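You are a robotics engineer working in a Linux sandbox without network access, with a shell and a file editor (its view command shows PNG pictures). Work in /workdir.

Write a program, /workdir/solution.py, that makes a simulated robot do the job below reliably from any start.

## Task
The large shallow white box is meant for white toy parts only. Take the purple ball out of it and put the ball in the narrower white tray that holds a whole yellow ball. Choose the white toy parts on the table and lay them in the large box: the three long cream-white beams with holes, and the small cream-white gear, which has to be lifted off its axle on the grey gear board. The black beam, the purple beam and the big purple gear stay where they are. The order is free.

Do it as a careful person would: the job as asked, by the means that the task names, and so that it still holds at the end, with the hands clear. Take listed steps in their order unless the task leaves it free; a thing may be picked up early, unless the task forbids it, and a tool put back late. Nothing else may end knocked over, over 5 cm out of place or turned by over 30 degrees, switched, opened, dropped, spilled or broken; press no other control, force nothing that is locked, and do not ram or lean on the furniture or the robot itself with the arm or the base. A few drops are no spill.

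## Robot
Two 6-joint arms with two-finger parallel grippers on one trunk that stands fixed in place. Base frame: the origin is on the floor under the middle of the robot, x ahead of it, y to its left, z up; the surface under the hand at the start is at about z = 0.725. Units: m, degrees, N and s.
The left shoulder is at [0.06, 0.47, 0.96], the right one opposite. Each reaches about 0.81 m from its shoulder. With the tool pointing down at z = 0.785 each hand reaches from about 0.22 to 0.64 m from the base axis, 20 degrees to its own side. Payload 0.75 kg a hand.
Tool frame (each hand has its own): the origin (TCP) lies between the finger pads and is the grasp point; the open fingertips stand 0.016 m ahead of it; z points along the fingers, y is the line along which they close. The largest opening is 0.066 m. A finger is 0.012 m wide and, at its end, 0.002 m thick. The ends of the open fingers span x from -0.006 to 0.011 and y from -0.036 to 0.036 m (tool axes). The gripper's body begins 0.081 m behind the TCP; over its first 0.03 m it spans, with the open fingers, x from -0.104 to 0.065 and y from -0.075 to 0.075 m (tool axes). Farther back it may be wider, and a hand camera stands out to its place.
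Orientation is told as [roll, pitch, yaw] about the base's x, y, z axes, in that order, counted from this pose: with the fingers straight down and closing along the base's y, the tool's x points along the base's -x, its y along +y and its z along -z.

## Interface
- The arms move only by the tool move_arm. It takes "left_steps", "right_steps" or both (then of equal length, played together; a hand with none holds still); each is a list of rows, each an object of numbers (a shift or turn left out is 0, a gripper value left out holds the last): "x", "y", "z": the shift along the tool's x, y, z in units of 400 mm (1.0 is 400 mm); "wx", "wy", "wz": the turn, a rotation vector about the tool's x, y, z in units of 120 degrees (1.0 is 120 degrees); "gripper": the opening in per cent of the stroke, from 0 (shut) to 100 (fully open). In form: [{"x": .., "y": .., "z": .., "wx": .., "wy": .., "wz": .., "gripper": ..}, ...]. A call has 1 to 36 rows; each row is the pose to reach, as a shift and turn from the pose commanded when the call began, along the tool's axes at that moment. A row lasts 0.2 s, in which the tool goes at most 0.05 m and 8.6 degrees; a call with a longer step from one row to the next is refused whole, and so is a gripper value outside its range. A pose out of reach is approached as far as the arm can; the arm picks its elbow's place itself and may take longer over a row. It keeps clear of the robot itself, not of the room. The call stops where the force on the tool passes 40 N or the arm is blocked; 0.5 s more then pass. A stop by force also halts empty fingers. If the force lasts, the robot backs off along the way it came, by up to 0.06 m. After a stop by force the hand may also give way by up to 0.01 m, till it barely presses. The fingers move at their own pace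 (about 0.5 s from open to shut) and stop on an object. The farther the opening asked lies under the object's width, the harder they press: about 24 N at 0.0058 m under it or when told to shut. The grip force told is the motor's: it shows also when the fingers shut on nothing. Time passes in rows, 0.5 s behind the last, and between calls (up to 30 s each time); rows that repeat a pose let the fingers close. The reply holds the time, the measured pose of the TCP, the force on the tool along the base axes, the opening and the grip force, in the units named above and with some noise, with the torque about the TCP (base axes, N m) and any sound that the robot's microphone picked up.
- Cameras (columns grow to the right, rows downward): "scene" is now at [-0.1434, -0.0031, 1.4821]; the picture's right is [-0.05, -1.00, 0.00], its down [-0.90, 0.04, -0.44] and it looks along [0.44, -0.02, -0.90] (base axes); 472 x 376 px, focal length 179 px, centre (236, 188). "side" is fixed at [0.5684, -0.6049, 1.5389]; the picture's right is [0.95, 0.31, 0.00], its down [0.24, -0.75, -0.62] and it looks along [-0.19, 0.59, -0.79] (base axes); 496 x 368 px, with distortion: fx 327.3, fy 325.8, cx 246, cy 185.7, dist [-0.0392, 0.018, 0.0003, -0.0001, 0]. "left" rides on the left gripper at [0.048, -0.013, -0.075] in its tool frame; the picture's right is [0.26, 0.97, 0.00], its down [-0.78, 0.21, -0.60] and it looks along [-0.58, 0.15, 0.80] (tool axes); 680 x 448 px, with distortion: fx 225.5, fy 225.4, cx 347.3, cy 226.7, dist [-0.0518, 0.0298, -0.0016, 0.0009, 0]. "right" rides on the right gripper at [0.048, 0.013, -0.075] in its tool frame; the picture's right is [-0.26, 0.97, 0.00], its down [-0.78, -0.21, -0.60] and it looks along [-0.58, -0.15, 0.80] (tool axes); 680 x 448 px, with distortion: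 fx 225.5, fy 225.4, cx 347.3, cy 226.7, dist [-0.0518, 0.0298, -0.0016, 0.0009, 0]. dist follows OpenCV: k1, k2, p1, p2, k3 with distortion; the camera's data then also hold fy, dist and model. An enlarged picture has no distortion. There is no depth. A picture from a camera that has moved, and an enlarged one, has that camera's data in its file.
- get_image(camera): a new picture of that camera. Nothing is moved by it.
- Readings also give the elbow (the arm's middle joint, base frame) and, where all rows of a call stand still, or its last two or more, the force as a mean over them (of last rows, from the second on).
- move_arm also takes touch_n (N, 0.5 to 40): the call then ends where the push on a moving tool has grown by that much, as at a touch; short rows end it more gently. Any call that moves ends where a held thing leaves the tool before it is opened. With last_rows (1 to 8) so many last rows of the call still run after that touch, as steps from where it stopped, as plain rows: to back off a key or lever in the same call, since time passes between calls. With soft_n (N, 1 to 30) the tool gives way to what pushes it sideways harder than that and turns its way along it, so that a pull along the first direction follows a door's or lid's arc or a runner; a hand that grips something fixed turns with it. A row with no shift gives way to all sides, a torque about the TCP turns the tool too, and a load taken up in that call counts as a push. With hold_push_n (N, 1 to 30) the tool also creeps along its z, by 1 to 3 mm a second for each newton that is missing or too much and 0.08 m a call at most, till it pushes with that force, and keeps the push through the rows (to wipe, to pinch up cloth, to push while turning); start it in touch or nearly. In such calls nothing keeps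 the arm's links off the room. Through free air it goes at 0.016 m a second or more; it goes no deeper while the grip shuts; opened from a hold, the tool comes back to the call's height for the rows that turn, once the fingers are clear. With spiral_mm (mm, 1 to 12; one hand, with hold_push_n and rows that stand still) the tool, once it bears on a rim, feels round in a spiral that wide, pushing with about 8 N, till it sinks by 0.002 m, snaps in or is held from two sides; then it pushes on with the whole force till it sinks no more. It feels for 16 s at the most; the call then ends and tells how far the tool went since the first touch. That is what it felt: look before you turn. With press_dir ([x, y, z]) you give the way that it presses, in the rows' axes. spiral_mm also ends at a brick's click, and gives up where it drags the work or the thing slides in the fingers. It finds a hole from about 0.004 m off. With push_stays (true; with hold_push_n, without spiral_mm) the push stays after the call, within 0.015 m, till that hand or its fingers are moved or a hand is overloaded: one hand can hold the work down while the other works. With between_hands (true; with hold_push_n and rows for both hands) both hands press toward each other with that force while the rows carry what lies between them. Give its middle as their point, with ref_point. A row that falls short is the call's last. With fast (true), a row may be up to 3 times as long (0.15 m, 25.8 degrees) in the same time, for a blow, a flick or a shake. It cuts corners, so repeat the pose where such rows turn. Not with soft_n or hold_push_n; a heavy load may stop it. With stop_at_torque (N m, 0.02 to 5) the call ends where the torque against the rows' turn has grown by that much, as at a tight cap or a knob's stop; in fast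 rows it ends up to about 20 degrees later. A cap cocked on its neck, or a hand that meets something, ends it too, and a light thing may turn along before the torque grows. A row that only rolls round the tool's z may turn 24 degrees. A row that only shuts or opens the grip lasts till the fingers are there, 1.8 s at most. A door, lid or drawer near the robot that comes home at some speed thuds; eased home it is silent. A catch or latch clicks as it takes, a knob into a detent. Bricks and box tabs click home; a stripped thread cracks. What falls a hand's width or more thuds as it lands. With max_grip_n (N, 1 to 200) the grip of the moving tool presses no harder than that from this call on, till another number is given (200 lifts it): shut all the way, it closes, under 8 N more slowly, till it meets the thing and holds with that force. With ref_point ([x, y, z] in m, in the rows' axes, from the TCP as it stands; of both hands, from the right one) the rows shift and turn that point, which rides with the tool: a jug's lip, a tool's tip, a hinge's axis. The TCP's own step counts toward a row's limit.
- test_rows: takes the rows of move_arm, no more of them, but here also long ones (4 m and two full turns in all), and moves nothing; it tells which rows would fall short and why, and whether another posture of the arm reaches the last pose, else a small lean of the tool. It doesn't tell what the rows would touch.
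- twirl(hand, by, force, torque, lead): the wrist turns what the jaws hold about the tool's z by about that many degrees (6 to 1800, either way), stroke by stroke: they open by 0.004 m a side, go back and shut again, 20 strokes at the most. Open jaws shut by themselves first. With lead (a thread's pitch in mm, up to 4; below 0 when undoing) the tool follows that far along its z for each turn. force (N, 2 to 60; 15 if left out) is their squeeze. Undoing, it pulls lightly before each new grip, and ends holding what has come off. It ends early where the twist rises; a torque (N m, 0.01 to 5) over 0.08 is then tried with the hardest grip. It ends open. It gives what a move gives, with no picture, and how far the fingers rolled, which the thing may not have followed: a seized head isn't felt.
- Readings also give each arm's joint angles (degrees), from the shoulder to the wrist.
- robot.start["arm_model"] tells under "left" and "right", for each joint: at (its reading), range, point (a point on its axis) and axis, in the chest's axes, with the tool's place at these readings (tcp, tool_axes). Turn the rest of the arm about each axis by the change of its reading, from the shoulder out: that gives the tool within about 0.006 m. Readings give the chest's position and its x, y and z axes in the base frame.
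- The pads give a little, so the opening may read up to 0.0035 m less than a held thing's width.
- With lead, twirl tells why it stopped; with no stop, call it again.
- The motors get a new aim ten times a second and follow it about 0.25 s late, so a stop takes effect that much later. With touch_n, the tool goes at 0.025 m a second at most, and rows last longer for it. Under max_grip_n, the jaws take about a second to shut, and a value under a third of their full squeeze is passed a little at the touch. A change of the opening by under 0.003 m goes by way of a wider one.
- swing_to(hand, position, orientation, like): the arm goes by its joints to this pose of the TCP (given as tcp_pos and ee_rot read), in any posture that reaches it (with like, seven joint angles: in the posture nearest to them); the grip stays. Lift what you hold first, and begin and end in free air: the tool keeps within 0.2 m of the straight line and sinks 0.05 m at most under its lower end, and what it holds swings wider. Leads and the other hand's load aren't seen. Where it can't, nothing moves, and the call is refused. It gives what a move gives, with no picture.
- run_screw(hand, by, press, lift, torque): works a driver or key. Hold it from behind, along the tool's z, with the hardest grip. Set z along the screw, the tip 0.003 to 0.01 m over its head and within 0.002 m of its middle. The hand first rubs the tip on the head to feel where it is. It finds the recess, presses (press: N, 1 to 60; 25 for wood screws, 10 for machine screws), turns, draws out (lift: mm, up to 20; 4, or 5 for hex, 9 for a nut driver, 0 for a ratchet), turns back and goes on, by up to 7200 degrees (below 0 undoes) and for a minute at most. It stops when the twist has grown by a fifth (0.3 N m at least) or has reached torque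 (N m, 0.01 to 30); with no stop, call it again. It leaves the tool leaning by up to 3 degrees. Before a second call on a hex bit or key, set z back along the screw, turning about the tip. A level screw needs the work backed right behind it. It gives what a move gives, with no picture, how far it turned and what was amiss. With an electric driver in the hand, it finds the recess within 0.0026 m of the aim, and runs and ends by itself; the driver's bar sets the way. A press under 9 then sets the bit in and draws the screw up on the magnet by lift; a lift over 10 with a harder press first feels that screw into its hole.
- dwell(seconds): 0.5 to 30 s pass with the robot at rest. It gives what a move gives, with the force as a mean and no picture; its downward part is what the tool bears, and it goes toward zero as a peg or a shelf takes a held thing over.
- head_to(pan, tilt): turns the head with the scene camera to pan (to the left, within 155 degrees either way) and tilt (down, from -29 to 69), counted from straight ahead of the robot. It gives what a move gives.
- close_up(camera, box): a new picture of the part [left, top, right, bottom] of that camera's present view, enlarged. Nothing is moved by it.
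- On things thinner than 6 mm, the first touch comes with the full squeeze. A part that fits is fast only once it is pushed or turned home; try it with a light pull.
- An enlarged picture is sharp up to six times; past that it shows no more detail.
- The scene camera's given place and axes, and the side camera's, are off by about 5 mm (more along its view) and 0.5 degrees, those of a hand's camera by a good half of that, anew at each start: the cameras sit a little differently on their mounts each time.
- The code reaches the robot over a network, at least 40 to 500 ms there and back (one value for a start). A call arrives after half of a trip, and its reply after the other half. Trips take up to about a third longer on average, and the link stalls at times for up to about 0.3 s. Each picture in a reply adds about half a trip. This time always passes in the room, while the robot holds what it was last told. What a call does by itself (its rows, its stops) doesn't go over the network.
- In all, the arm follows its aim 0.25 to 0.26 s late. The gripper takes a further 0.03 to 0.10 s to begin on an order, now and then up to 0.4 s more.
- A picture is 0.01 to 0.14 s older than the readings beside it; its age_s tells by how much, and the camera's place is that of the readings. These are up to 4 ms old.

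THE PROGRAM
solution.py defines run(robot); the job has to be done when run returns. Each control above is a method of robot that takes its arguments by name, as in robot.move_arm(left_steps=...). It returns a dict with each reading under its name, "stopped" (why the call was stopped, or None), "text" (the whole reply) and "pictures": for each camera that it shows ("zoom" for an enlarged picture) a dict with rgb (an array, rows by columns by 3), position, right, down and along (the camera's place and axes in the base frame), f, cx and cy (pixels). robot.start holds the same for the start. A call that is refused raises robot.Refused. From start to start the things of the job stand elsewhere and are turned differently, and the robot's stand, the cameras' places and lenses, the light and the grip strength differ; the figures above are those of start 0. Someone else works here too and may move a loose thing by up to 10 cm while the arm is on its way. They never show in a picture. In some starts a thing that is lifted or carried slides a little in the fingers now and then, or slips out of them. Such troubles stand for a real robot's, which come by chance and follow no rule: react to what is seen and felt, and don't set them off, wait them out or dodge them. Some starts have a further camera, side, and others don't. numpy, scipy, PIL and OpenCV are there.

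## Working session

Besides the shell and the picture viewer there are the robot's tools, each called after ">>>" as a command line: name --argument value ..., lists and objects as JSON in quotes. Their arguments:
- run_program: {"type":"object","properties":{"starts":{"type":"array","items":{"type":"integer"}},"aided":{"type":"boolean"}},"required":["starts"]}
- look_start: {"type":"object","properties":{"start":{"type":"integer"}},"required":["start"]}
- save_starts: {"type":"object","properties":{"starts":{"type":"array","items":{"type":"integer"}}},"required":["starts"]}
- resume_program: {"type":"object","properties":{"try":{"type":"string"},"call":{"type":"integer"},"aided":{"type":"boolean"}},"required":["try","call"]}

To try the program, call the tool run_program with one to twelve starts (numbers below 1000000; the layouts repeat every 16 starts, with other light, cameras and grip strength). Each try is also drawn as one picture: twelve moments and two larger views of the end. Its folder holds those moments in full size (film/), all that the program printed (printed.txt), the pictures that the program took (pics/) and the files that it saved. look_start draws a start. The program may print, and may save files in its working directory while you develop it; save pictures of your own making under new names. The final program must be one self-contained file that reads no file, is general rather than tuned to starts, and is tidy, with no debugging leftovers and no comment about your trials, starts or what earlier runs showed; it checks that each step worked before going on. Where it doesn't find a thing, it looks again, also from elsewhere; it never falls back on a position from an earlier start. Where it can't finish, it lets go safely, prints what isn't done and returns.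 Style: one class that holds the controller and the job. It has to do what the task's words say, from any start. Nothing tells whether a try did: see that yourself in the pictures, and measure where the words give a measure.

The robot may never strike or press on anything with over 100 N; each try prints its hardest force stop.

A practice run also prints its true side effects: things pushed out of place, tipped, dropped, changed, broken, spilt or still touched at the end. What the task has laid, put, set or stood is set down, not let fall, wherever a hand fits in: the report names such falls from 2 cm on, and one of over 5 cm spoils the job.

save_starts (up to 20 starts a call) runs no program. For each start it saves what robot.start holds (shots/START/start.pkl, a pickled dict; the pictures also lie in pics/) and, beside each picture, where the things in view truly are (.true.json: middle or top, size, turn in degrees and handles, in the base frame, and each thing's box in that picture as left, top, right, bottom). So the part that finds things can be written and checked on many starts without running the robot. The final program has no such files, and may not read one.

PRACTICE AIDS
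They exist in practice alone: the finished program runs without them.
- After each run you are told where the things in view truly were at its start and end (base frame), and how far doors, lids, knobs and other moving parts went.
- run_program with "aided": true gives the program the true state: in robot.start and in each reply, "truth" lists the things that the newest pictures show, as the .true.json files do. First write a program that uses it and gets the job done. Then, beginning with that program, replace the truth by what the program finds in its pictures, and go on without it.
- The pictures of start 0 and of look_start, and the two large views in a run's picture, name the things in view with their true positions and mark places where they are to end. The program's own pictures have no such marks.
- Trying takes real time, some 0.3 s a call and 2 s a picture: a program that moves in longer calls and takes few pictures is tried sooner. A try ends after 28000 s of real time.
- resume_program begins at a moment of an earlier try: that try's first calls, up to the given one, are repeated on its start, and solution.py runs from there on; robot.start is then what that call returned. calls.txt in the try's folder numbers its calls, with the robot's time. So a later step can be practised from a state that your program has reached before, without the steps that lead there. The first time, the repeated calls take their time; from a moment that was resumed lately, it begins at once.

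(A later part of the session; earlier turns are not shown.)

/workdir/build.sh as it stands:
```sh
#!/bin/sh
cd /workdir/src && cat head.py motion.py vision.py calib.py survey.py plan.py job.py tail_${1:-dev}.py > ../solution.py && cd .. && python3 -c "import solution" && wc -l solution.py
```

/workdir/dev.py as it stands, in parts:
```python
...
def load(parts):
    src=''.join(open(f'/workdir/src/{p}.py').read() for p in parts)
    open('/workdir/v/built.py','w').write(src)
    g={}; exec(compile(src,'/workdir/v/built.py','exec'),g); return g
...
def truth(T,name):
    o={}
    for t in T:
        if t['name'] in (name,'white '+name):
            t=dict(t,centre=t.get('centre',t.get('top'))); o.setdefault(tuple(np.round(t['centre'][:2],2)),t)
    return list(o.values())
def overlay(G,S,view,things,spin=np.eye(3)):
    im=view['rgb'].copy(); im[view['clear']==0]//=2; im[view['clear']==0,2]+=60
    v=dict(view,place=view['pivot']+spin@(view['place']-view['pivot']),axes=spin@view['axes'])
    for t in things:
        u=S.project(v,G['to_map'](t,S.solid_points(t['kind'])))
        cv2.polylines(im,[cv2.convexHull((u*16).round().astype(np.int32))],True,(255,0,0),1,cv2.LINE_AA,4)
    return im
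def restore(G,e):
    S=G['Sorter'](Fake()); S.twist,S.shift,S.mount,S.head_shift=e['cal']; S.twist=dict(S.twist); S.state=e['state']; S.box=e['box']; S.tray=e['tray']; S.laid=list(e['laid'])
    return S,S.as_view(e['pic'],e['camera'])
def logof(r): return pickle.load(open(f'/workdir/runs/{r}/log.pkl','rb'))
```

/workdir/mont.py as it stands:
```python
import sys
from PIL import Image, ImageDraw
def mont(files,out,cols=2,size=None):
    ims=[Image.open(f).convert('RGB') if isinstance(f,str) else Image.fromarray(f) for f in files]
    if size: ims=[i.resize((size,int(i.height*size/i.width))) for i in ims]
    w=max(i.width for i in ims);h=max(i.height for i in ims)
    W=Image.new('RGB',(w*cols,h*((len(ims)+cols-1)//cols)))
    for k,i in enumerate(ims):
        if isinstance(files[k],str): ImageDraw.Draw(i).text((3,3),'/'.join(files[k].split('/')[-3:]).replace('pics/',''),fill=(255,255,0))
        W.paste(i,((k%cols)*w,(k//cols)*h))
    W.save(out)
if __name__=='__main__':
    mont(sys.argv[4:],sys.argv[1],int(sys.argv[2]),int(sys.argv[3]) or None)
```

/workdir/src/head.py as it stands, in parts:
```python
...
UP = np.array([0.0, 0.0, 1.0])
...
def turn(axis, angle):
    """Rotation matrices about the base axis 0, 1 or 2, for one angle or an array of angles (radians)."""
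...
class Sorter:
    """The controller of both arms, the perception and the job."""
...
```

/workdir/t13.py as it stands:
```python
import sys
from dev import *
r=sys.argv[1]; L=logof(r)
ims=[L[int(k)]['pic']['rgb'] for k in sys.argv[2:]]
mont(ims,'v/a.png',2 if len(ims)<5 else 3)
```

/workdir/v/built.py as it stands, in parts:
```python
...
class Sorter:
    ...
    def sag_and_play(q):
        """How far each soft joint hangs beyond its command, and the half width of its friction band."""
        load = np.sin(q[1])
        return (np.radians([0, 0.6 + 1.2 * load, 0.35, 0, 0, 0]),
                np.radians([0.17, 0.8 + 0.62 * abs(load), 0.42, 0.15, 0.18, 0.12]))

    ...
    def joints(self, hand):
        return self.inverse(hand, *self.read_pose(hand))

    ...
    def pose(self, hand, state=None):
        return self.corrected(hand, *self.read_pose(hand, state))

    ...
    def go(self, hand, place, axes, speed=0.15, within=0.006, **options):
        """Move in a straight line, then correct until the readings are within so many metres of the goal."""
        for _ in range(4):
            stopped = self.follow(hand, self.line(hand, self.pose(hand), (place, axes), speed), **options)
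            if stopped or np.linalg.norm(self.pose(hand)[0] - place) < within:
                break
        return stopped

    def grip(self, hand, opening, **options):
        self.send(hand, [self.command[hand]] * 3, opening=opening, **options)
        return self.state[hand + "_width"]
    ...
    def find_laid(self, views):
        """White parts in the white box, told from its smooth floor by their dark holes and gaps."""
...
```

```bash
cd /workdir && cat > t14.py <<'E'
import sys,os
from dev import *
np.set_printoptions(precision=3)
for d in sorted(glob.glob('runs/0[01][19]_*')):
    if not os.path.exists(d+'/log.pkl'): continue
    L=logof(d[5:]); known={}; out=[]
    for k,e in enumerate(L):
        for t in e['truth']:
            n=t['name']; c=np.array(t.get('centre',t.get('top',[0,0,0])))
            if n in('white ball tray','white empty parts tray'): continue
            seen=known.setdefault(n,[])
            if seen and min(np.linalg.norm(c-o) for o in seen)>0.006 and c[2]<.76 and not (n=='long kit beam' and k<6):
                inbox=e['box'] is not None and np.linalg.norm(c[:2]-e['box']['place'][:2])<.12 and n in('long kit beam','small gear')
                if not inbox and e['tag']!='put': out.append(f"{n}@{k}{e['tag']}:{np.round(c[:2],2)} d{min(np.linalg.norm(c-o) for o in seen)*1e3:.0f}")
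            seen.append(c)
    print(d[5:],'; '.join(o for o in out if not o.startswith('plastic')))
E
python3 t14.py | cut -c1-420
```

```text
009_start0 long kit beam@11take:[ 0.72 -0.02] d405; empty parts tray@30laid:[ 0.3  -0.08] d8
009_start1 long kit beam@7cal:[ 0.77 -0.07] d271; empty parts tray@48laid:[ 0.4  -0.12] d7; half of a split ball@53take:[ 0.93 -0.37] d59
009_start2 long kit beam@7cal:[ 0.77 -0.07] d341; empty parts tray@48scout:[ 0.36 -0.1 ] d10
009_start3 long kit beam@11take:[ 0.72 -0.07] d289; half of a split ball@43take:[ 0.89 -0.31] d59
009_start5 long kit beam@7cal:[ 0.72 -0.02] d288; half of a split ball@38take:[ 0.88 -0.32] d59; empty parts tray@52laid:[ 0.42 -0.08] d7
009_start6 long kit beam@7cal:[ 0.77 -0.07] d269; half of a split ball@25take:[ 0.93 -0.37] d59; big gear@26take:[ 0.64 -0.1 ] d6; gear board@26take:[ 0.64 -0.13] d6
011_start10 long kit beam@7cal:[ 0.72 -0.02] d316; half of a split ball@32take:[ 0.88 -0.32] d59
011_start11 long kit beam@6cal:[ 0.29 -0.1 ] d77; long kit beam@7cal:[0.72 0.18] d349; empty parts tray@25laid:[0.3  0.12] d7; half of a split ball@35take:[ 0.88 -0.12] d59; empty parts tray@39laid:[0.3  0.12] d6
011_start12 long kit beam@7cal:[ 0.77 -0.07] d338; empty parts tray@30laid:[ 0.39 -0.11] d7; empty parts tray@44laid:[ 0.38 -0.11] d7; empty parts tray@53laid:[ 0.38 -0.11] d7; half of a split ball@57take:[ 0.93 -0.37] d59
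011_start13 long kit beam@7cal:[ 0.72 -0.02] d217; half of a split ball@24take:[ 0.88 -0.32] d59; empty parts tray@30laid:[ 0.38 -0.03] d9; empty parts tray@48laid:[ 0.37 -0.03] d6
011_start14 long kit beam@7cal:[ 0.77 -0.07] d265; half of a split ball@24take:[ 0.93 -0.37] d59; small gear@27survey:[ 0.53 -0.73] d941; empty parts tray@60laid:[ 0.44 -0.07] d6
011_start15 long kit beam@7cal:[ 0.72 -0.02] d190; half of a split ball@34take:[ 0.88 -0.32] d59; empty parts tray@39laid:[ 0.38 -0.01] d8
011_start2 long kit beam@7cal:[ 0.77 -0.07] d341; small gear@27survey:[ 0.6  -0.17] d41; small gear@32survey:[ 0.6  -0.14] d25; big gear@35take:[ 0.64 -0.1 ] d9; gear board@35take:[ 0.64 -0.12] d8
011_start4 long kit beam@6cal:[ 0.41 -0.01] d62; half of a split ball@29take:[0.85 0.4 ] d59; empty parts tray@34laid:[0.27 0.16] d6; empty parts tray@57laid:[0.28 0.16] d10
011_start5 long kit beam@7cal:[ 0.72 -0.02] d288; half of a split ball@34take:[ 0.88 -0.32] d59; empty parts tray@48laid:[ 0.43 -0.06] d7
011_start7 long kit beam@6cal:[ 0.42 -0.  ] d73; long kit beam@7cal:[0.52 0.5 ] d337; empty parts tray@25laid:[0.27 0.17] d6; half of a split ball@29take:[0.85 0.4 ] d59; empty parts tray@52laid:[0.29 0.18] d6
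011_start8 long kit beam@6cal:[ 0.41 -0.01] d60; long kit beam@7cal:[0.52 0.5 ] d308; half of a split ball@47take:[0.85 0.4 ] d59
011_start9 long kit beam@7cal:[0.72 0.03] d282; empty parts tray@30laid:[ 0.38 -0.05] d9; half of a split ball@34take:[ 0.88 -0.27] d59
```

```bash
cd /workdir && cat > src/tail_exp.py <<'E'


RISE=0.0
def run(robot):
    np.set_printoptions(suppress=True,precision=4)
    s=Sorter(robot); h='right'
    def show(tag):
        r=robot.close_up(camera=h,box=[150,60,500,300])
        g=[t for t in r.get('truth',[]) if 'gear' in t['name'] and 'small' in t['name']]
        p,a=s.pose(h)
        print(tag,s.state['time'],'w',s.state[h+'_width'],'gf',s.state[h+'_grip_force'],p,[( (np.array(t.get('centre',t.get('top')))-p)@a,t.get('tilt')) for t in g][:1])
    show('start')
    q=s.joints(h); sag,play=s.sag_and_play(q); s.command[h]=q-sag-play*np.array([0,1,0,0,0,0])
    p,a=s.pose(h)
    if RISE: s.go(h,p+RISE*UP,a,speed=0.05); show('up')
    goal=np.array([0.461,-0.114,0.80+RISE])
    r=s.go(h,goal,turn(2,np.radians(-96))@a,speed=0.12,within=1); show('go %s'%r)
E
./build.sh exp; grep -A3 "PUT" runs/011_start12/trace.txt | sed -n 5,9p | cut -c1-150
```

```text
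1153 solution.py
--
  95.4 PUT
  97.0   go r [ 0.645 -0.161  0.8  ] err [1.  0.2 2.7] q [ 22  68  43  29  43 -72] w 0.0435 F [23.0, 10.5, -8.1]
 104.5   go r [ 0.427 -0.174  0.8  ] err [0.4 0.6 2.1] q [ 52  42  95 -52  39  87] w 0.0435 F [9.9, 10.9, -8.0]
 105.7   go r [ 0.427 -0.174  0.79 ] err [-0.8  0.1 -0.3] q [ 52  43  96 -54  38  90] w 0.0435 F [1.5, 2.6, 4.9]
```

>>> resume_program --try "011_start14" --call 70 --aided true

```text
start 14: the program ran to its end; ended at 95 s after 3 calls; force stops 0; side effects: small gear was let fall 4 cm into its place; picture: runs/014_start14/film.png
truly, at the start (base frame, m): plastic ball middle [0.43, -0.068, 0.755], turned -90.0 degrees; white ball tray top [0.605, 0.187, 0.728], turned -84.0 degrees; long kit beam middle [0.308, -0.321, 0.729], turned 118.0 degrees; white empty parts tray top [0.43, -0.068, 0.728], turned -90.0 degrees; long kit beam middle [0.632, -0.296, 0.729], turned -102.0 degrees; long kit beam middle [0.523, -0.274, 0.729], turned 67.0 degrees; small gear middle [0.64, -0.155, 0.758], turned -90.0 degrees; long kit beam middle [0.42, -0.298, 0.729], turned -90.0 degrees; empty parts tray middle [0.43, -0.068, 0.74], turned -90.0 degrees
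truly, at the end (base frame, m): plastic ball middle [0.602, 0.144, 0.755], turned -62.0 degrees; white ball tray top [0.606, 0.187, 0.728], turned -84.0 degrees; long kit beam middle [0.308, -0.321, 0.729], turned 118.0 degrees; white empty parts tray top [0.43, -0.068, 0.728], turned -90.0 degrees; long kit beam middle [0.632, -0.296, 0.729], turned -102.0 degrees; long kit beam middle [0.523, -0.274, 0.729], turned 67.0 degrees; small gear middle [0.611, -0.151, 0.746], turned -103.0 degrees; big gear middle [0.639, -0.107, 0.758], turned -91.0 degrees; gear board middle [0.639, -0.132, 0.747], turned -91.0 degrees; long kit beam middle [0.77, -0.07, 0.729], turned -100.0 degrees; empty parts tray middle [0.43, -0.068, 0.74], turned -90.0 degrees; long kit beam middle [0.42, -0.298, 0.729], turned -90.0 degrees; sponge middle [0.78, -0.35, 0.741]; ball tray middle [0.606, 0.187, 0.742], turned -84.0 degrees; half of a split ball middle [0.939, -0.311, 0.742], turned -90.0 degrees; scrap tray middle [0.935, -0.34, 0.742], turned -88.0 degrees
start 92.8 w 0.0433 gf 33.1 [ 0.6361 -0.1587  0.8006] [(array([0.0057, 0.0008, 0.0103]), 1)]
go stopped in row 8 (right hand): the held thing left the tool; the commanded pose is now the measured one 95.1 w 0.0 gf 23.3 [ 0.6195 -0.1541  0.7998] [(array([0.0256, 0.0142, 0.046 ]), 163)]
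```

```bash
cd /workdir && sed -i 's/^RISE=0.0/RISE=0.03/' src/tail_exp.py && ./build.sh exp
```

```text
1153 solution.py
```

>>> resume_program --try "011_start14" --call 70 --aided true

```text
start 14: the program ran to its end; ended at 103 s after 5 calls; force stops 0; side effects: gear small is still touched; picture: runs/015_start14/film.png
truly, at the start (base frame, m): plastic ball middle [0.43, -0.068, 0.755], turned -90.0 degrees; white ball tray top [0.605, 0.187, 0.728], turned -84.0 degrees; long kit beam middle [0.308, -0.321, 0.729], turned 118.0 degrees; white empty parts tray top [0.43, -0.068, 0.728], turned -90.0 degrees; long kit beam middle [0.632, -0.296, 0.729], turned -102.0 degrees; long kit beam middle [0.523, -0.274, 0.729], turned 67.0 degrees; small gear middle [0.64, -0.155, 0.758], turned -90.0 degrees; long kit beam middle [0.42, -0.298, 0.729], turned -90.0 degrees; empty parts tray middle [0.43, -0.068, 0.74], turned -90.0 degrees
truly, at the end (base frame, m): plastic ball middle [0.602, 0.144, 0.755], turned -62.0 degrees; white ball tray top [0.606, 0.187, 0.728], turned -84.0 degrees; long kit beam middle [0.308, -0.321, 0.729], turned 118.0 degrees; white empty parts tray top [0.43, -0.068, 0.728], turned -90.0 degrees; long kit beam middle [0.632, -0.296, 0.729], turned -102.0 degrees; long kit beam middle [0.523, -0.274, 0.729], turned 67.0 degrees; small gear middle [0.467, -0.126, 0.822], turned 171.0 degrees; empty parts tray middle [0.43, -0.068, 0.74], turned -90.0 degrees; big gear middle [0.639, -0.107, 0.758], turned -91.0 degrees; gear board middle [0.639, -0.132, 0.747], turned -91.0 degrees; long kit beam middle [0.42, -0.298, 0.729], turned -90.0 degrees; long kit beam middle [0.77, -0.07, 0.729],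 turned -100.0 degrees; ball tray middle [0.606, 0.187, 0.742], turned -84.0 degrees; printer front flap middle [0.57, 0.525, 0.935], turned to -0.0 degrees (shut 0.0, open 88.0); sponge middle [0.78, -0.35, 0.741]; funnel middle [0.37, 0.59, 0.787], turned -90.0 degrees
truly, parts that move: printer front flap turns from 0 (shut) to 88 (open) degrees: -0 at the start, -0 to -0 on the way, -0 at the end
start 92.8 w 0.0433 gf 33.1 [ 0.6361 -0.1587  0.8006] [(array([0.0057, 0.0008, 0.0103]), 1)]
up 94.8 w 0.0433 gf 33.2 [ 0.6356 -0.1587  0.8289] [(array([0.0058, 0.0003, 0.0107]), 1)]
go None 102.6 w 0.0433 gf 33.2 [ 0.4602 -0.1137  0.8309] [(array([-0.0024, -0.0077,  0.0145]), 4)]
```

```bash
cd /workdir && ls runs/013_start14/pics runs/013_start14/film | head -40; python3 -c "
from mont import mont; import glob
f=sorted(glob.glob('runs/013_start14/pics/*.png')); print(f)
mont([f[i] for i in (-9,-6,-5,-4,-3,-1)],'v/a.png',2,680)"
```

```text
runs/013_start14/film:
00_91s.png
01_91s.png
02_98s.png
03_98s.png
04_98s.png
05_104s.png
06_104s.png
07_110s.png
08_110s.png
09_110s.png
10_112s.png
11_112s.png

runs/013_start14/pics:
087_zoom.json
087_zoom.png
090_zoom.json
090_zoom.png
092_zoom.json
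092_zoom.png
095_zoom.json
095_zoom.png
097_zoom.json
097_zoom.png
099_zoom.json
099_zoom.png
101_zoom.json
101_zoom.png
104_zoom.json
104_zoom.png
106_zoom.json
106_zoom.png
['runs/013_start14/pics/087_zoom.png', 'runs/013_start14/pics/090_zoom.png', 'runs/013_start14/pics/092_zoom.png', 'runs/013_start14/pics/095_zoom.png', 'runs/013_start14/pics/097_zoom.png', 'runs/013_start14/pics/099_zoom.png', 'runs/013_start14/pics/101_zoom.png', 'runs/013_start14/pics/104_zoom.png', 'runs/013_start14/pics/106_zoom.png']
```

View /workdir/v/a.png

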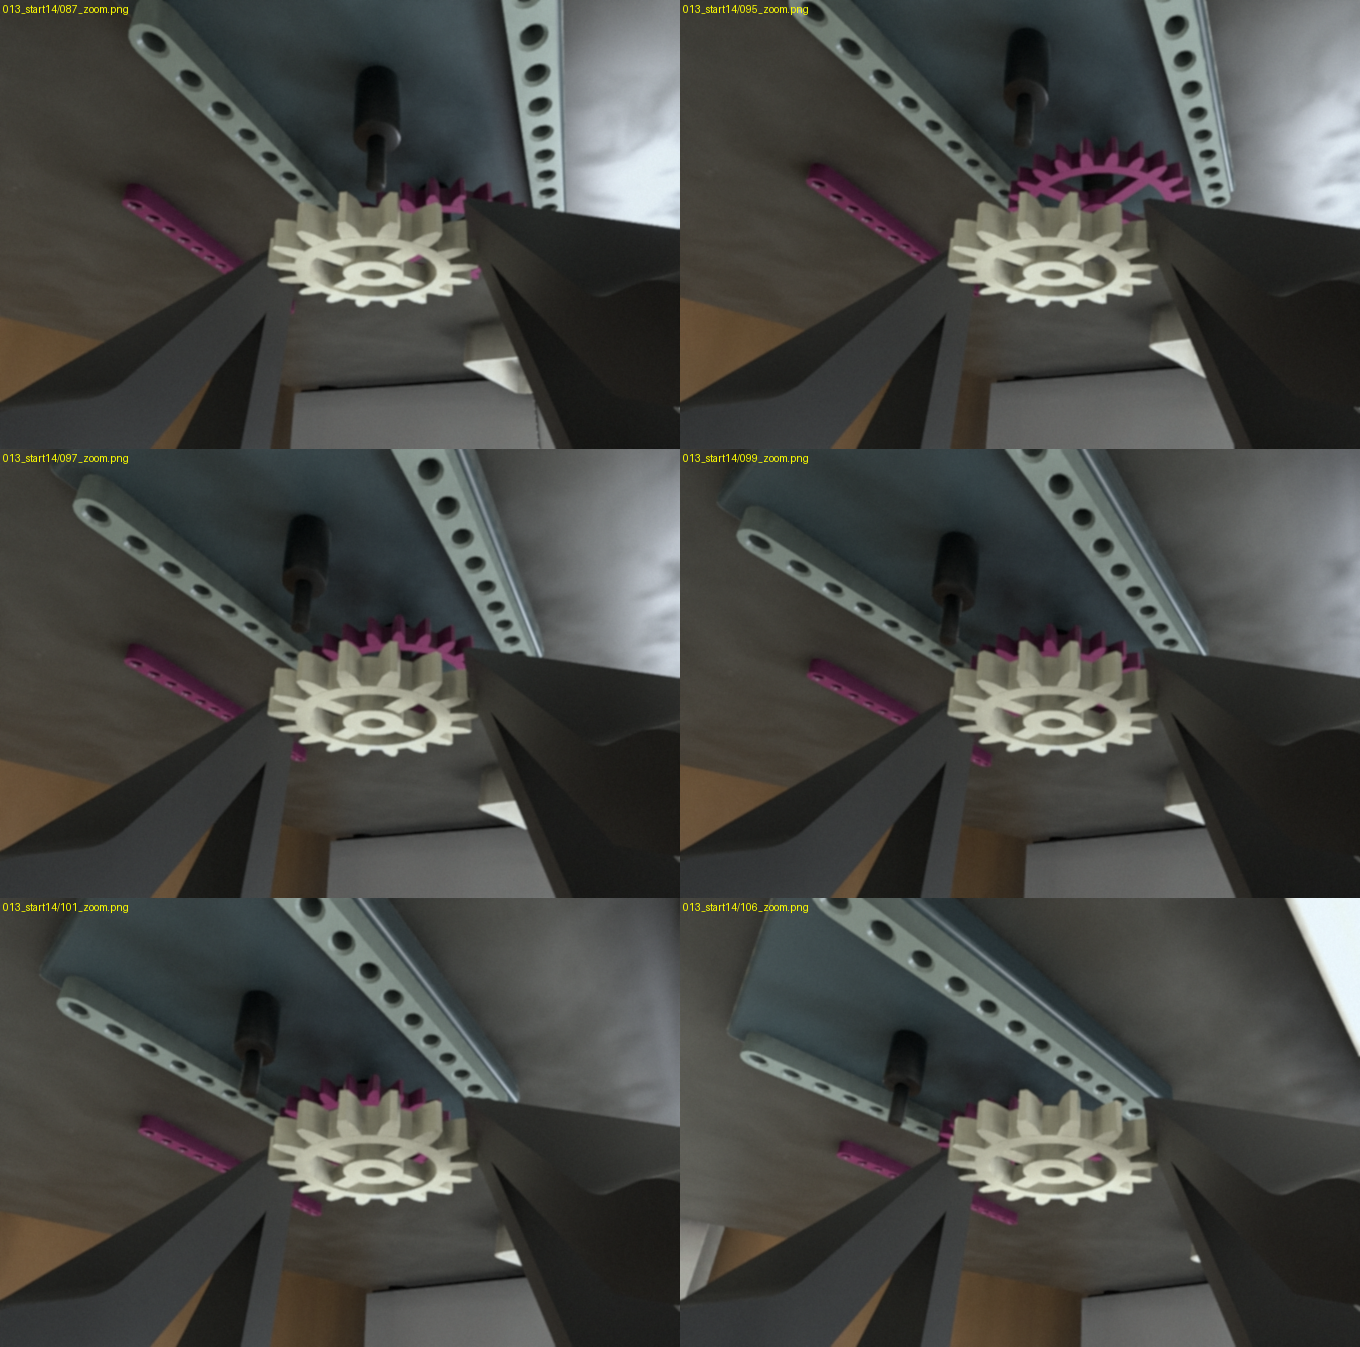

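```bash
cd /workdir && sed -n 74,112p runs/011_start2/trace.txt | cut -c1-330 | sed 's/  */ /g' | grep -v "go \|send"; python3 - <<'E'
from dev import *
np.set_printoptions(precision=3)
L=logof('011_start2')
for k in range(27,42):
    e=L[k]; print(k,e['camera'],e['tag'],[(t['centre'],t['tilt']) for t in truth(e['truth'],'small gear')])
E
python3 t13.py 011_start2 27 30 31 32 35 39
```

```text
 105.5 SURVEY pic 27 box(0.365,-0.119,90|1.00,1.00) tray(0.555,0.154,71|0.99,1.00) ball(0.564,0.187,-0|0.99,1.00) yellow ball(0.522,0.099,0|1.00,1.00) gear(0.619,-0.170,0|0.98,1.00) beam(0.602,-0.367,152|1.00,1.00) beam(0.448,-0.350,90|0.98,1.00) beam(0.294,-0.369,65|0.99,0.91) big gear(0.637,-0.107,-0|0.95,0.83)
 105.5 PLAN gear box 26.45 right [-0.003 -0.002 0.022] pitch 20 roll 11 head -2
 116.1 fit gear [ 0.6016 -0.1717 0.749 ] d [-16.8 -4.3 23.9] -0.0 s 0.65 m 0.98 v 1.0 pic 30
 118.9 fit gear [ 0.6013 -0.1715 0.7477] d [-0.4 0.2 -1.2] 0.0 s 0.98 m 0.98 v 1.0 pic 31
 125.2 touch err [-0.2 -0.3 1.4] [-11.2, -5.3, 8.7]
 126.8 TROUBLE the fingers did not get the gear pic 31
 131.0 touch err [ 6.7 3.4 14.7] [-11.7, -6.6, 10.2]
 138.3 SURVEY pic 32 box(0.365,-0.119,90|1.00,1.00) tray(0.555,0.154,71|0.99,1.00) ball(0.564,0.187,-0|0.99,1.00) yellow ball(0.522,0.099,0|1.00,1.00) gear(0.621,-0.145,0|0.99,1.00) beam(0.602,-0.367,152|1.00,1.00) beam(0.448,-0.350,90|0.98,1.00) beam(0.294,-0.369,65|0.99,0.92) big gear(0.643,-0.097,-0|0.96,0.97)
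 138.3 PLAN gear box 27.28 right [-0.003 -0.002 0.022] pitch 24 roll -11 head 60
 148.8 fit gear [ 0.6072 -0.1409 0.7429] d [-16.3 -0.7 17.9] 0.0 s 0.58 m 0.64 v 1.0 pic 35
 148.8 TROUBLE the gear is not where the map has it pic 35
 157.8 SURVEY pic 36 box(0.365,-0.119,90|1.00,1.00) tray(0.555,0.154,71|0.99,1.00) ball(0.564,0.187,0|0.99,1.00) yellow ball(0.522,0.099,0|1.00,1.00) gear(0.621,-0.145,0|0.99,1.00) beam(0.602,-0.367,152|1.00,1.00) beam(0.448,-0.350,90|0.98,1.00) beam(0.294,-0.369,65|0.99,0.91) big gear(0.643,-0.097,-0|0.96,0.98)
 157.8 PLAN gear box 27.28 right [-0.003 -0.002 0.022] pitch 24 roll -11 head 60
 168.3 fit gear [ 0.6063 -0.141 0.7429] d [-17.3 -0.8 17.9] 0.0 s 0.59 m 0.64 v 1.0 pic 39
27 scene survey [([0.602, -0.167, 0.748], 0)]
28 scene survey [([0.602, -0.167, 0.748], 0)]
29 scene survey [([0.602, -0.167, 0.748], 0)]
30 right take [([0.602, -0.167, 0.748], 0)]
31 right take [([0.602, -0.167, 0.748], 0)]
32 scene survey [([0.603, -0.142, 0.748], 0)]
33 scene survey [([0.603, -0.142, 0.748], 0)]
34 scene survey [([0.603, -0.142, 0.748], 0)]
35 right take [([0.603, -0.142, 0.748], 0)]
36 scene survey [([0.603, -0.142, 0.748], 0)]
37 scene survey [([0.603, -0.142, 0.748], 0)]
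38 scene survey [([0.603, -0.142, 0.748], 0)]
39 right take [([0.603, -0.142, 0.748], 0)]
40 scene survey [([0.603, -0.142, 0.748], 0)]
41 scene survey [([0.603, -0.142, 0.748], 0)]
```

View /workdir/v/a.png

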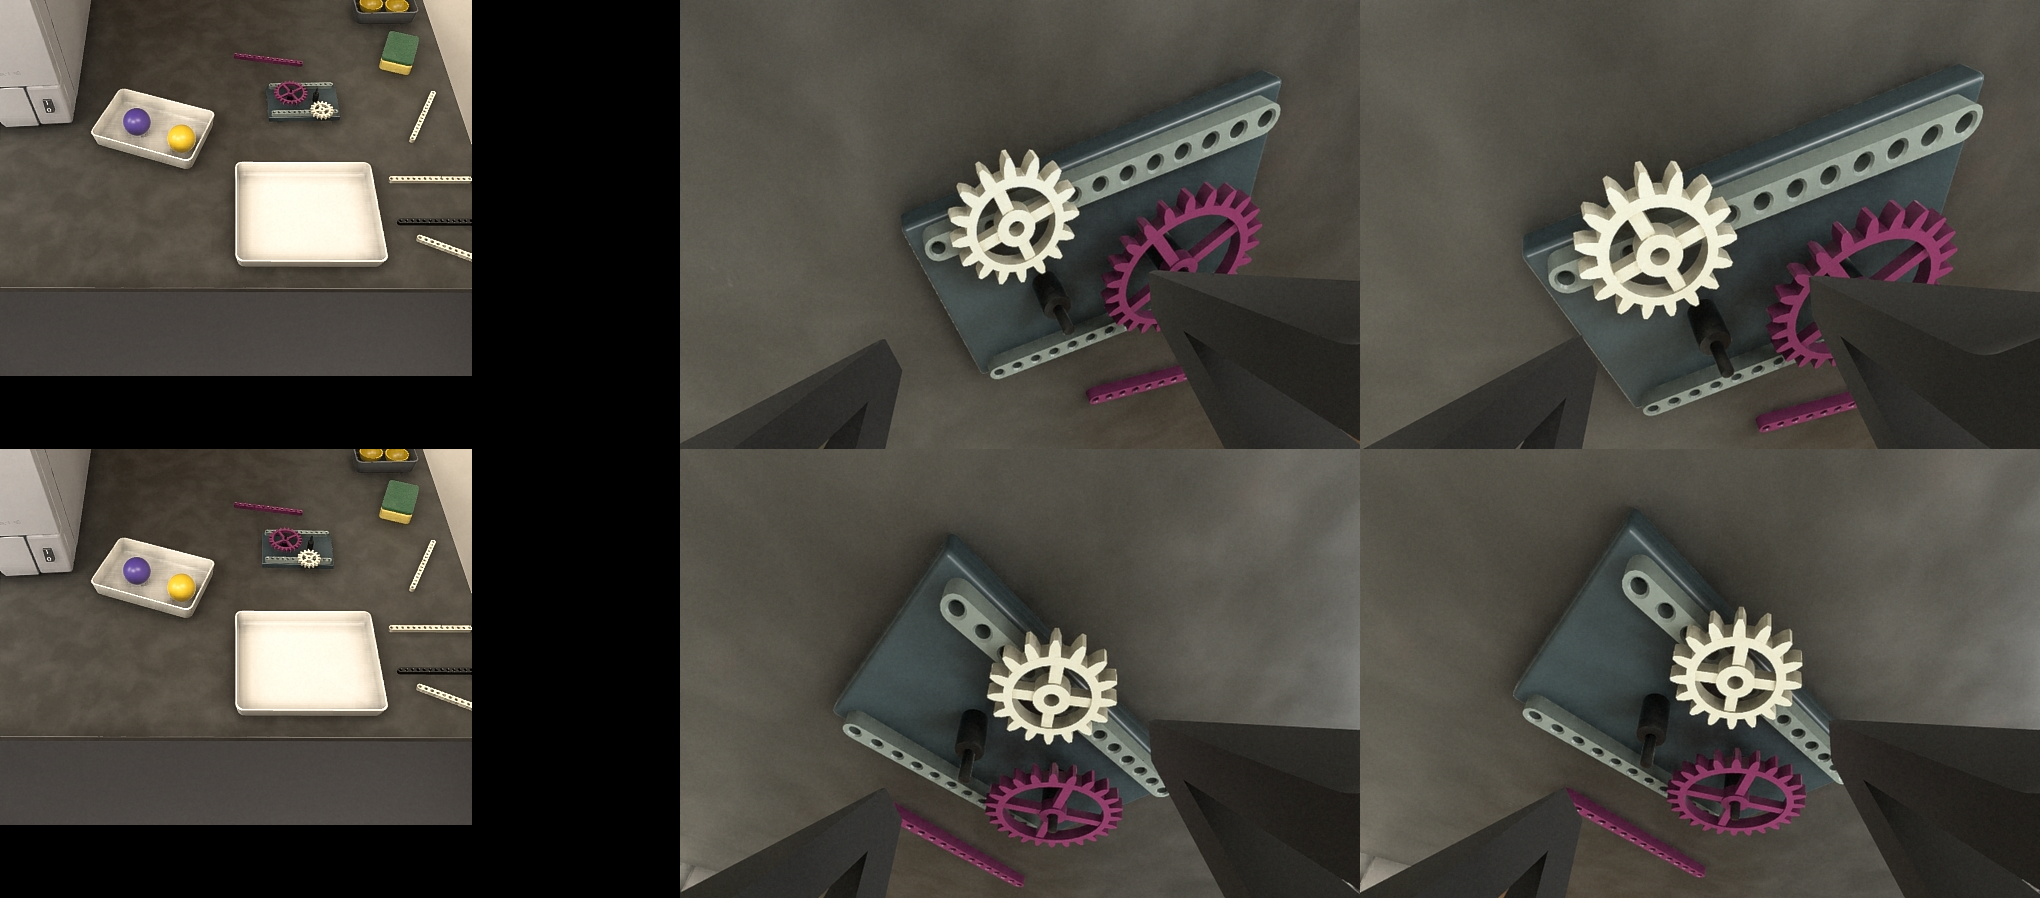

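```bash
cd /workdir && cat > src/tail_exp.py <<'E'


def run(robot):
    np.set_printoptions(suppress=True,precision=4)
    s=Sorter(robot); h='right'
    def show(tag):
        r=robot.close_up(camera=h,box=[150,60,500,300])
        g=[t for t in r.get('truth',[]) if 'gear' in t['name'] and 'small' in t['name']]
        p,a=s.pose(h)
        print(tag,s.state['time'],'w',s.state[h+'_width'],'gf',s.state[h+'_grip_force'],p,[(t['centre'], (np.array(t.get('centre',t.get('top')))-p)@a,t.get('tilt')) for t in g][:1])
    q=s.joints(h); sag,play=s.sag_and_play(q); s.command[h]=q-sag
    p,a=s.pose(h)
    s.go(h,p+0.006*a[:,2],a,speed=0.04,within=0.002); show('deep')
    s.grip(h,0.0); show('grip')
    p,a=s.pose(h)
    s.go(h,p+0.024*UP,a,speed=0.03); s.go(h,p+0.031*UP,a,speed=0.1); show('up')
    goal=np.array([0.461,-0.114,p[2]+0.031])
    r=s.go(h,goal,turn(2,np.radians(-96))@a,speed=0.12,within=1); show('go %s'%r)
E
./build.sh exp
```

```text
1154 solution.py
```

>>> resume_program --try "011_start14" --call 66 --aided true

```text
start 14: the program ran to its end; ended at 106 s after 12 calls; force stops 0; side effects: gear small is still touched; picture: runs/016_start14/film.png
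truly, at the start (base frame, m): plastic ball middle [0.43, -0.068, 0.755], turned -90.0 degrees; white ball tray top [0.605, 0.187, 0.728], turned -84.0 degrees; long kit beam middle [0.308, -0.321, 0.729], turned 118.0 degrees; white empty parts tray top [0.43, -0.068, 0.728], turned -90.0 degrees; long kit beam middle [0.632, -0.296, 0.729], turned -102.0 degrees; long kit beam middle [0.523, -0.274, 0.729], turned 67.0 degrees; small gear middle [0.64, -0.155, 0.758], turned -90.0 degrees; long kit beam middle [0.42, -0.298, 0.729], turned -90.0 degrees; empty parts tray middle [0.43, -0.068, 0.74], turned -90.0 degrees
truly, at the end (base frame, m): plastic ball middle [0.602, 0.144, 0.755], turned -62.0 degrees; white ball tray top [0.606, 0.187, 0.728], turned -84.0 degrees; long kit beam middle [0.308, -0.321, 0.729], turned 118.0 degrees; white empty parts tray top [0.43, -0.068, 0.728], turned -90.0 degrees; long kit beam middle [0.632, -0.296, 0.729], turned -102.0 degrees; long kit beam middle [0.523, -0.274, 0.729], turned 67.0 degrees; small gear middle [0.463, -0.122, 0.793], turned 167.0 degrees; empty parts tray middle [0.43, -0.068, 0.74], turned -90.0 degrees; big gear middle [0.641, -0.107, 0.758], turned -84.0 degrees; gear board middle [0.642, -0.132, 0.747], turned -88.0 degrees; long kit beam middle [0.42, -0.298, 0.729], turned -90.0 degrees; long kit beam middle [0.77, -0.07, 0.729], turned -100.0 degrees; ball tray middle [0.606, 0.187, 0.742], turned -84.0 degrees; printer front flap middle [0.57, 0.525, 0.935], turned to -0.0 degrees (shut 0.0, open 88.0); sponge middle [0.78, -0.35, 0.741]; funnel middle [0.37, 0.59, 0.787], turned -90.0 degrees
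truly, parts that move: printer front flap turns from 0 (shut) to 88 (open) degrees: -0 at the start, -0 to -0 on the way, -0 at the end; print key slides from 0 (shut) to 2 (open) mm: -0 at the start, -0 to -0 on the way, -0 at the end; stop key slides from 0 (shut) to 2 (open) mm: -0 at the start, -0 to -0 on the way, -0 at the end; printer power switch turns from 0 (shut) to 24 (open) degrees: 24 at the start, 24 to 24 on the way, 24 at the end; printer paper drawer slides from 0 (shut) to 310 (open) mm: 0 at the start, 0 to 0 on the way, 0 at the end
deep 92.9 w 0.057 gf 0.0 [ 0.6416 -0.1531  0.7675] [([0.639, -0.156, 0.758], array([0.0077, 0.0041, 0.0054]), 0)]
grip 94.5 w 0.0418 gf 32.8 [ 0.6426 -0.1525  0.7675] [([0.644, -0.157, 0.758], array([0.009 , 0.0001, 0.0057]), 1)]
up 97.8 w 0.0418 gf 33.4 [ 0.6433 -0.1523  0.7997] [([0.644, -0.156, 0.79], array([0.0084, 0.001 , 0.0061]), 1)]
go None 105.8 w 0.0414 gf 31.7 [ 0.4605 -0.1118  0.799 ] [([0.463, -0.122, 0.793], array([ 0.0001, -0.0074,  0.0095]), 4)]
```

```bash
cd /workdir && python3 - <<'E'
from dev import *
A=logof('011_start15'); B=logof('011_start9'); C=logof('011_start13')
print([ (k,e['tag'],e['camera']) for k,e in enumerate(C) if e['tag']=='laid'])
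last=[e for e in C if e['tag']=='laid'][-1]
mont([A[53]['pic']['rgb'],A[76]['pic']['rgb'],B[48]['pic']['rgb'],last['pic']['rgb'],A[77]['pic']['rgb'],B[49]['pic']['rgb']],'v/a.png',2)
E
```

```text
[(30, 'laid', 'right'), (39, 'laid', 'right'), (48, 'laid', 'right'), (57, 'laid', 'right')]
```

View /workdir/v/a.png

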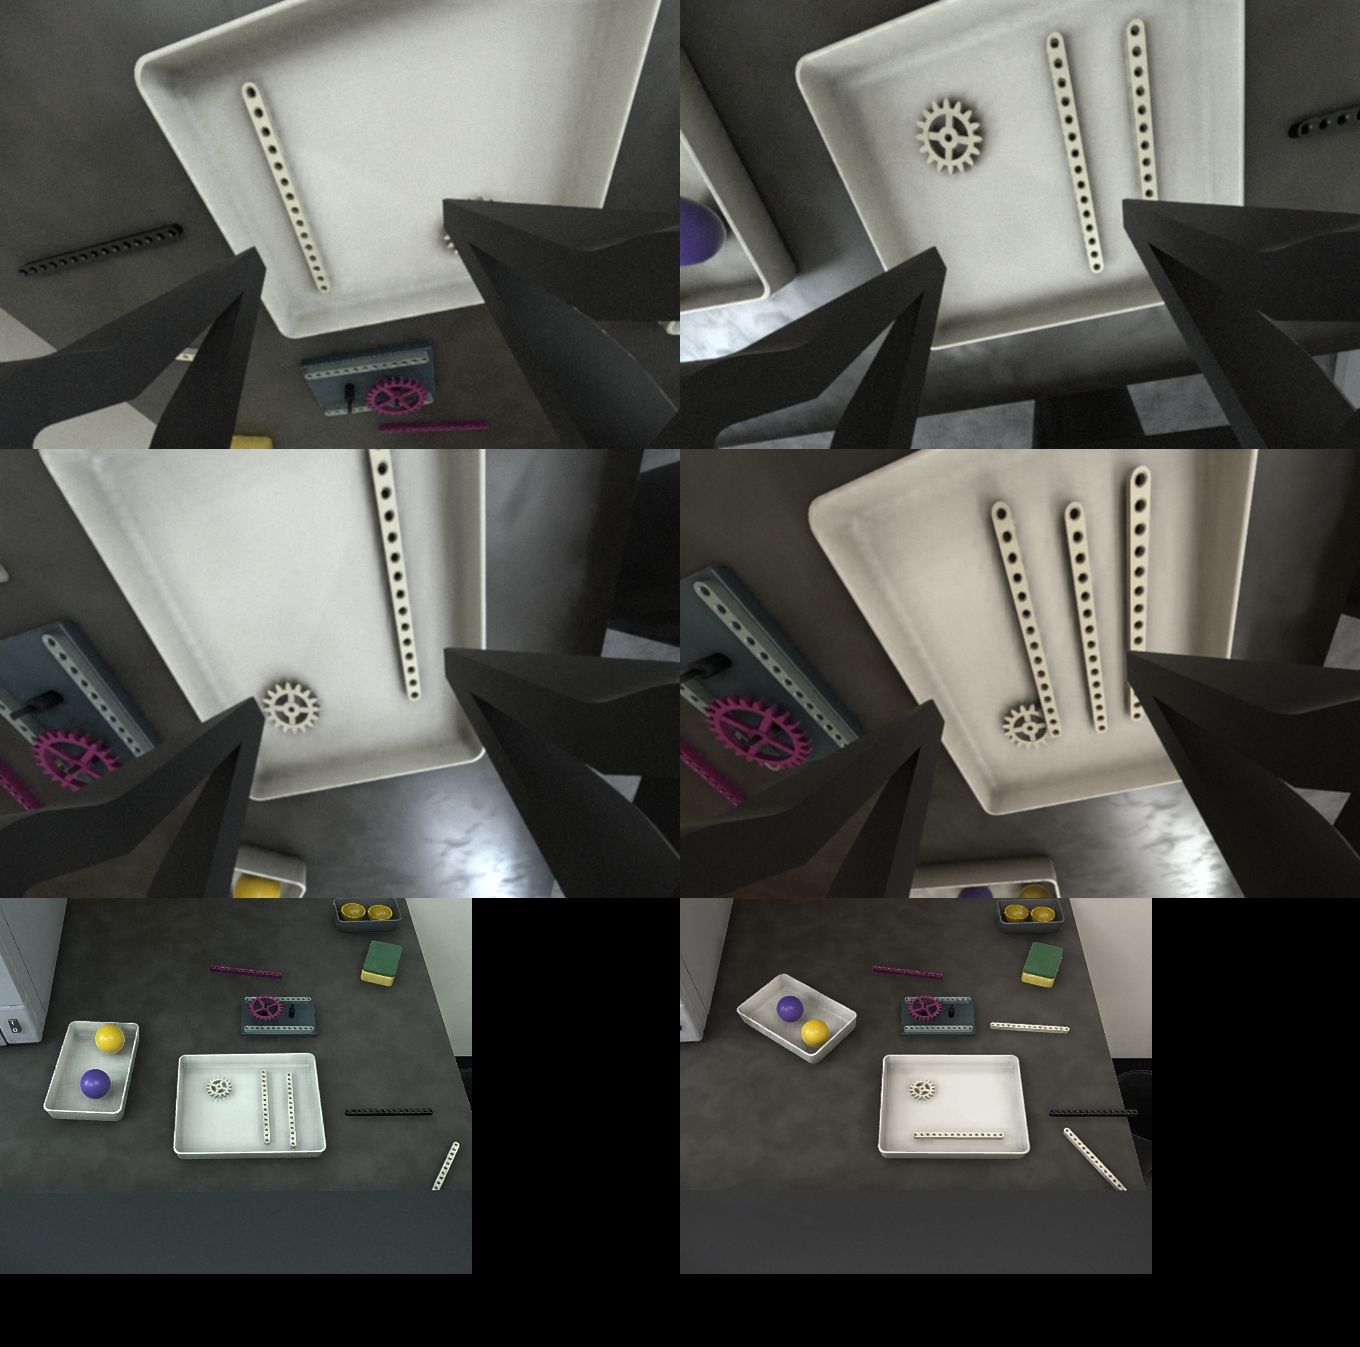

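```bash
cd /workdir && cat > t15.py <<'E'
from dev import *
np.set_printoptions(precision=3)
G=load(['head','motion','vision','calib','survey','plan','job'])
ims=[]
for r,k in (('011_start15',53),('011_start15',76),('011_start9',48),('011_start13',30),('011_start13',57)):
    e=logof(r)[k]; S,v=restore(G,e)
    f=S.find_laid([v])
    print(r,k,'box',S.box['place'],[(t['kind'],t['place'],round(np.degrees(t['yaw']))) for t in f],'laid',[(t['kind'],t['place']) for t in S.laid])
    print('   truth',[(t['centre']) for n in('long kit beam','small gear','empty parts tray') for t in truth(e['truth'],n)])
    ims.append(overlay(G,S,v,f+[S.box]))
mont(ims,'v/a.png',2)
E
python3 t15.py; grep -E "LAID|seen off" runs/011_start13/trace.txt
```

```text
011_start15 53 box [ 0.374 -0.015  0.725] [('beam', array([ 0.375, -0.098,  0.728]), 0)] laid [('gear', array([0.409, 0.034, 0.728])), ('beam', array([ 0.362, -0.089,  0.728]))]
   truth [[0.241, -0.306, 0.729], [0.375, -0.09, 0.733], [0.487, -0.289, 0.729], [0.37, -0.257, 0.729], [0.422, 0.032, 0.732], [0.379, -0.018, 0.728]]
011_start15 76 box [ 0.374 -0.019  0.725] [('beam', array([ 0.373, -0.05 ,  0.728]), 0), ('beam', array([ 0.397, -0.096,  0.728]), 0), ('gear', array([0.411, 0.027, 0.728]), 0)] laid [('gear', array([0.409, 0.034, 0.728])), ('beam', array([ 0.362, -0.089,  0.728])), ('beam', array([ 0.381, -0.054,  0.728]))]
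   truth [[0.245, -0.316, 0.729], [0.376, -0.091, 0.733], [0.383, -0.048, 0.733], [0.37, -0.257, 0.729], [0.423, 0.031, 0.732], [0.38, -0.019, 0.728]]
011_start9 48 box [ 0.373 -0.062  0.725] [('beam', array([ 0.324, -0.067,  0.728]), 90), ('gear', array([ 0.41 , -0.013,  0.728]), 0)] laid [('gear', array([ 0.414, -0.005,  0.728])), ('beam', array([ 0.318, -0.075,  0.728]))]
   truth [[0.274, -0.279, 0.729], [0.565, -0.206, 0.729], [0.322, -0.06, 0.733], [0.37, -0.292, 0.729], [0.72, 0.03, 0.729], [0.418, 0.0, 0.732], [0.378, -0.051, 0.728]]
011_start13 30 box [ 0.383 -0.035  0.725] [('gear', array([0.434, 0.039, 0.728]), 0)] laid []
   truth [[0.309, -0.261, 0.729], [0.584, -0.189, 0.729], [0.49, -0.247, 0.729], [0.37, -0.272, 0.729], [0.412, 0.011, 0.732], [0.38, -0.033, 0.728]]
011_start13 57 box [ 0.373 -0.025  0.725] [('beam', array([ 0.391, -0.047,  0.728]), 90), ('beam', array([ 0.355, -0.036,  0.728]), 90), ('beam', array([ 0.323, -0.073,  0.728]), 90), ('gear', array([0.417, 0.019, 0.728]), 0)] laid [('gear', array([0.434, 0.039, 0.728])), ('beam', array([ 0.322, -0.039,  0.728])), ('beam', array([ 0.357, -0.035,  0.728]))]
   truth [[0.383, -0.053, 0.736], [0.317, -0.046, 0.733], [0.347, -0.042, 0.733], [0.37, -0.272, 0.729], [0.72, -0.02, 0.729], [0.406, 0.013, 0.732], [0.369, -0.032, 0.728]]
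 151.0 LAID gear [0.419 0.021 0.728] 0 pic 30
 151.0   seen off [15. 18.  0.] 0
 210.4 LAID beam [ 0.324 -0.035  0.728] 90 pic 39
 210.4   seen off [-3. -4. -0.] 0
 268.8 LAID beam [ 0.356 -0.033  0.728] 90 pic 48
 268.8   seen off [ 0. -2. -0.] -1
 319.6 LAID beam [ 0.387 -0.042  0.728] 90 pic 57
 319.6   seen off [ 4. -5.  0.] 0
```

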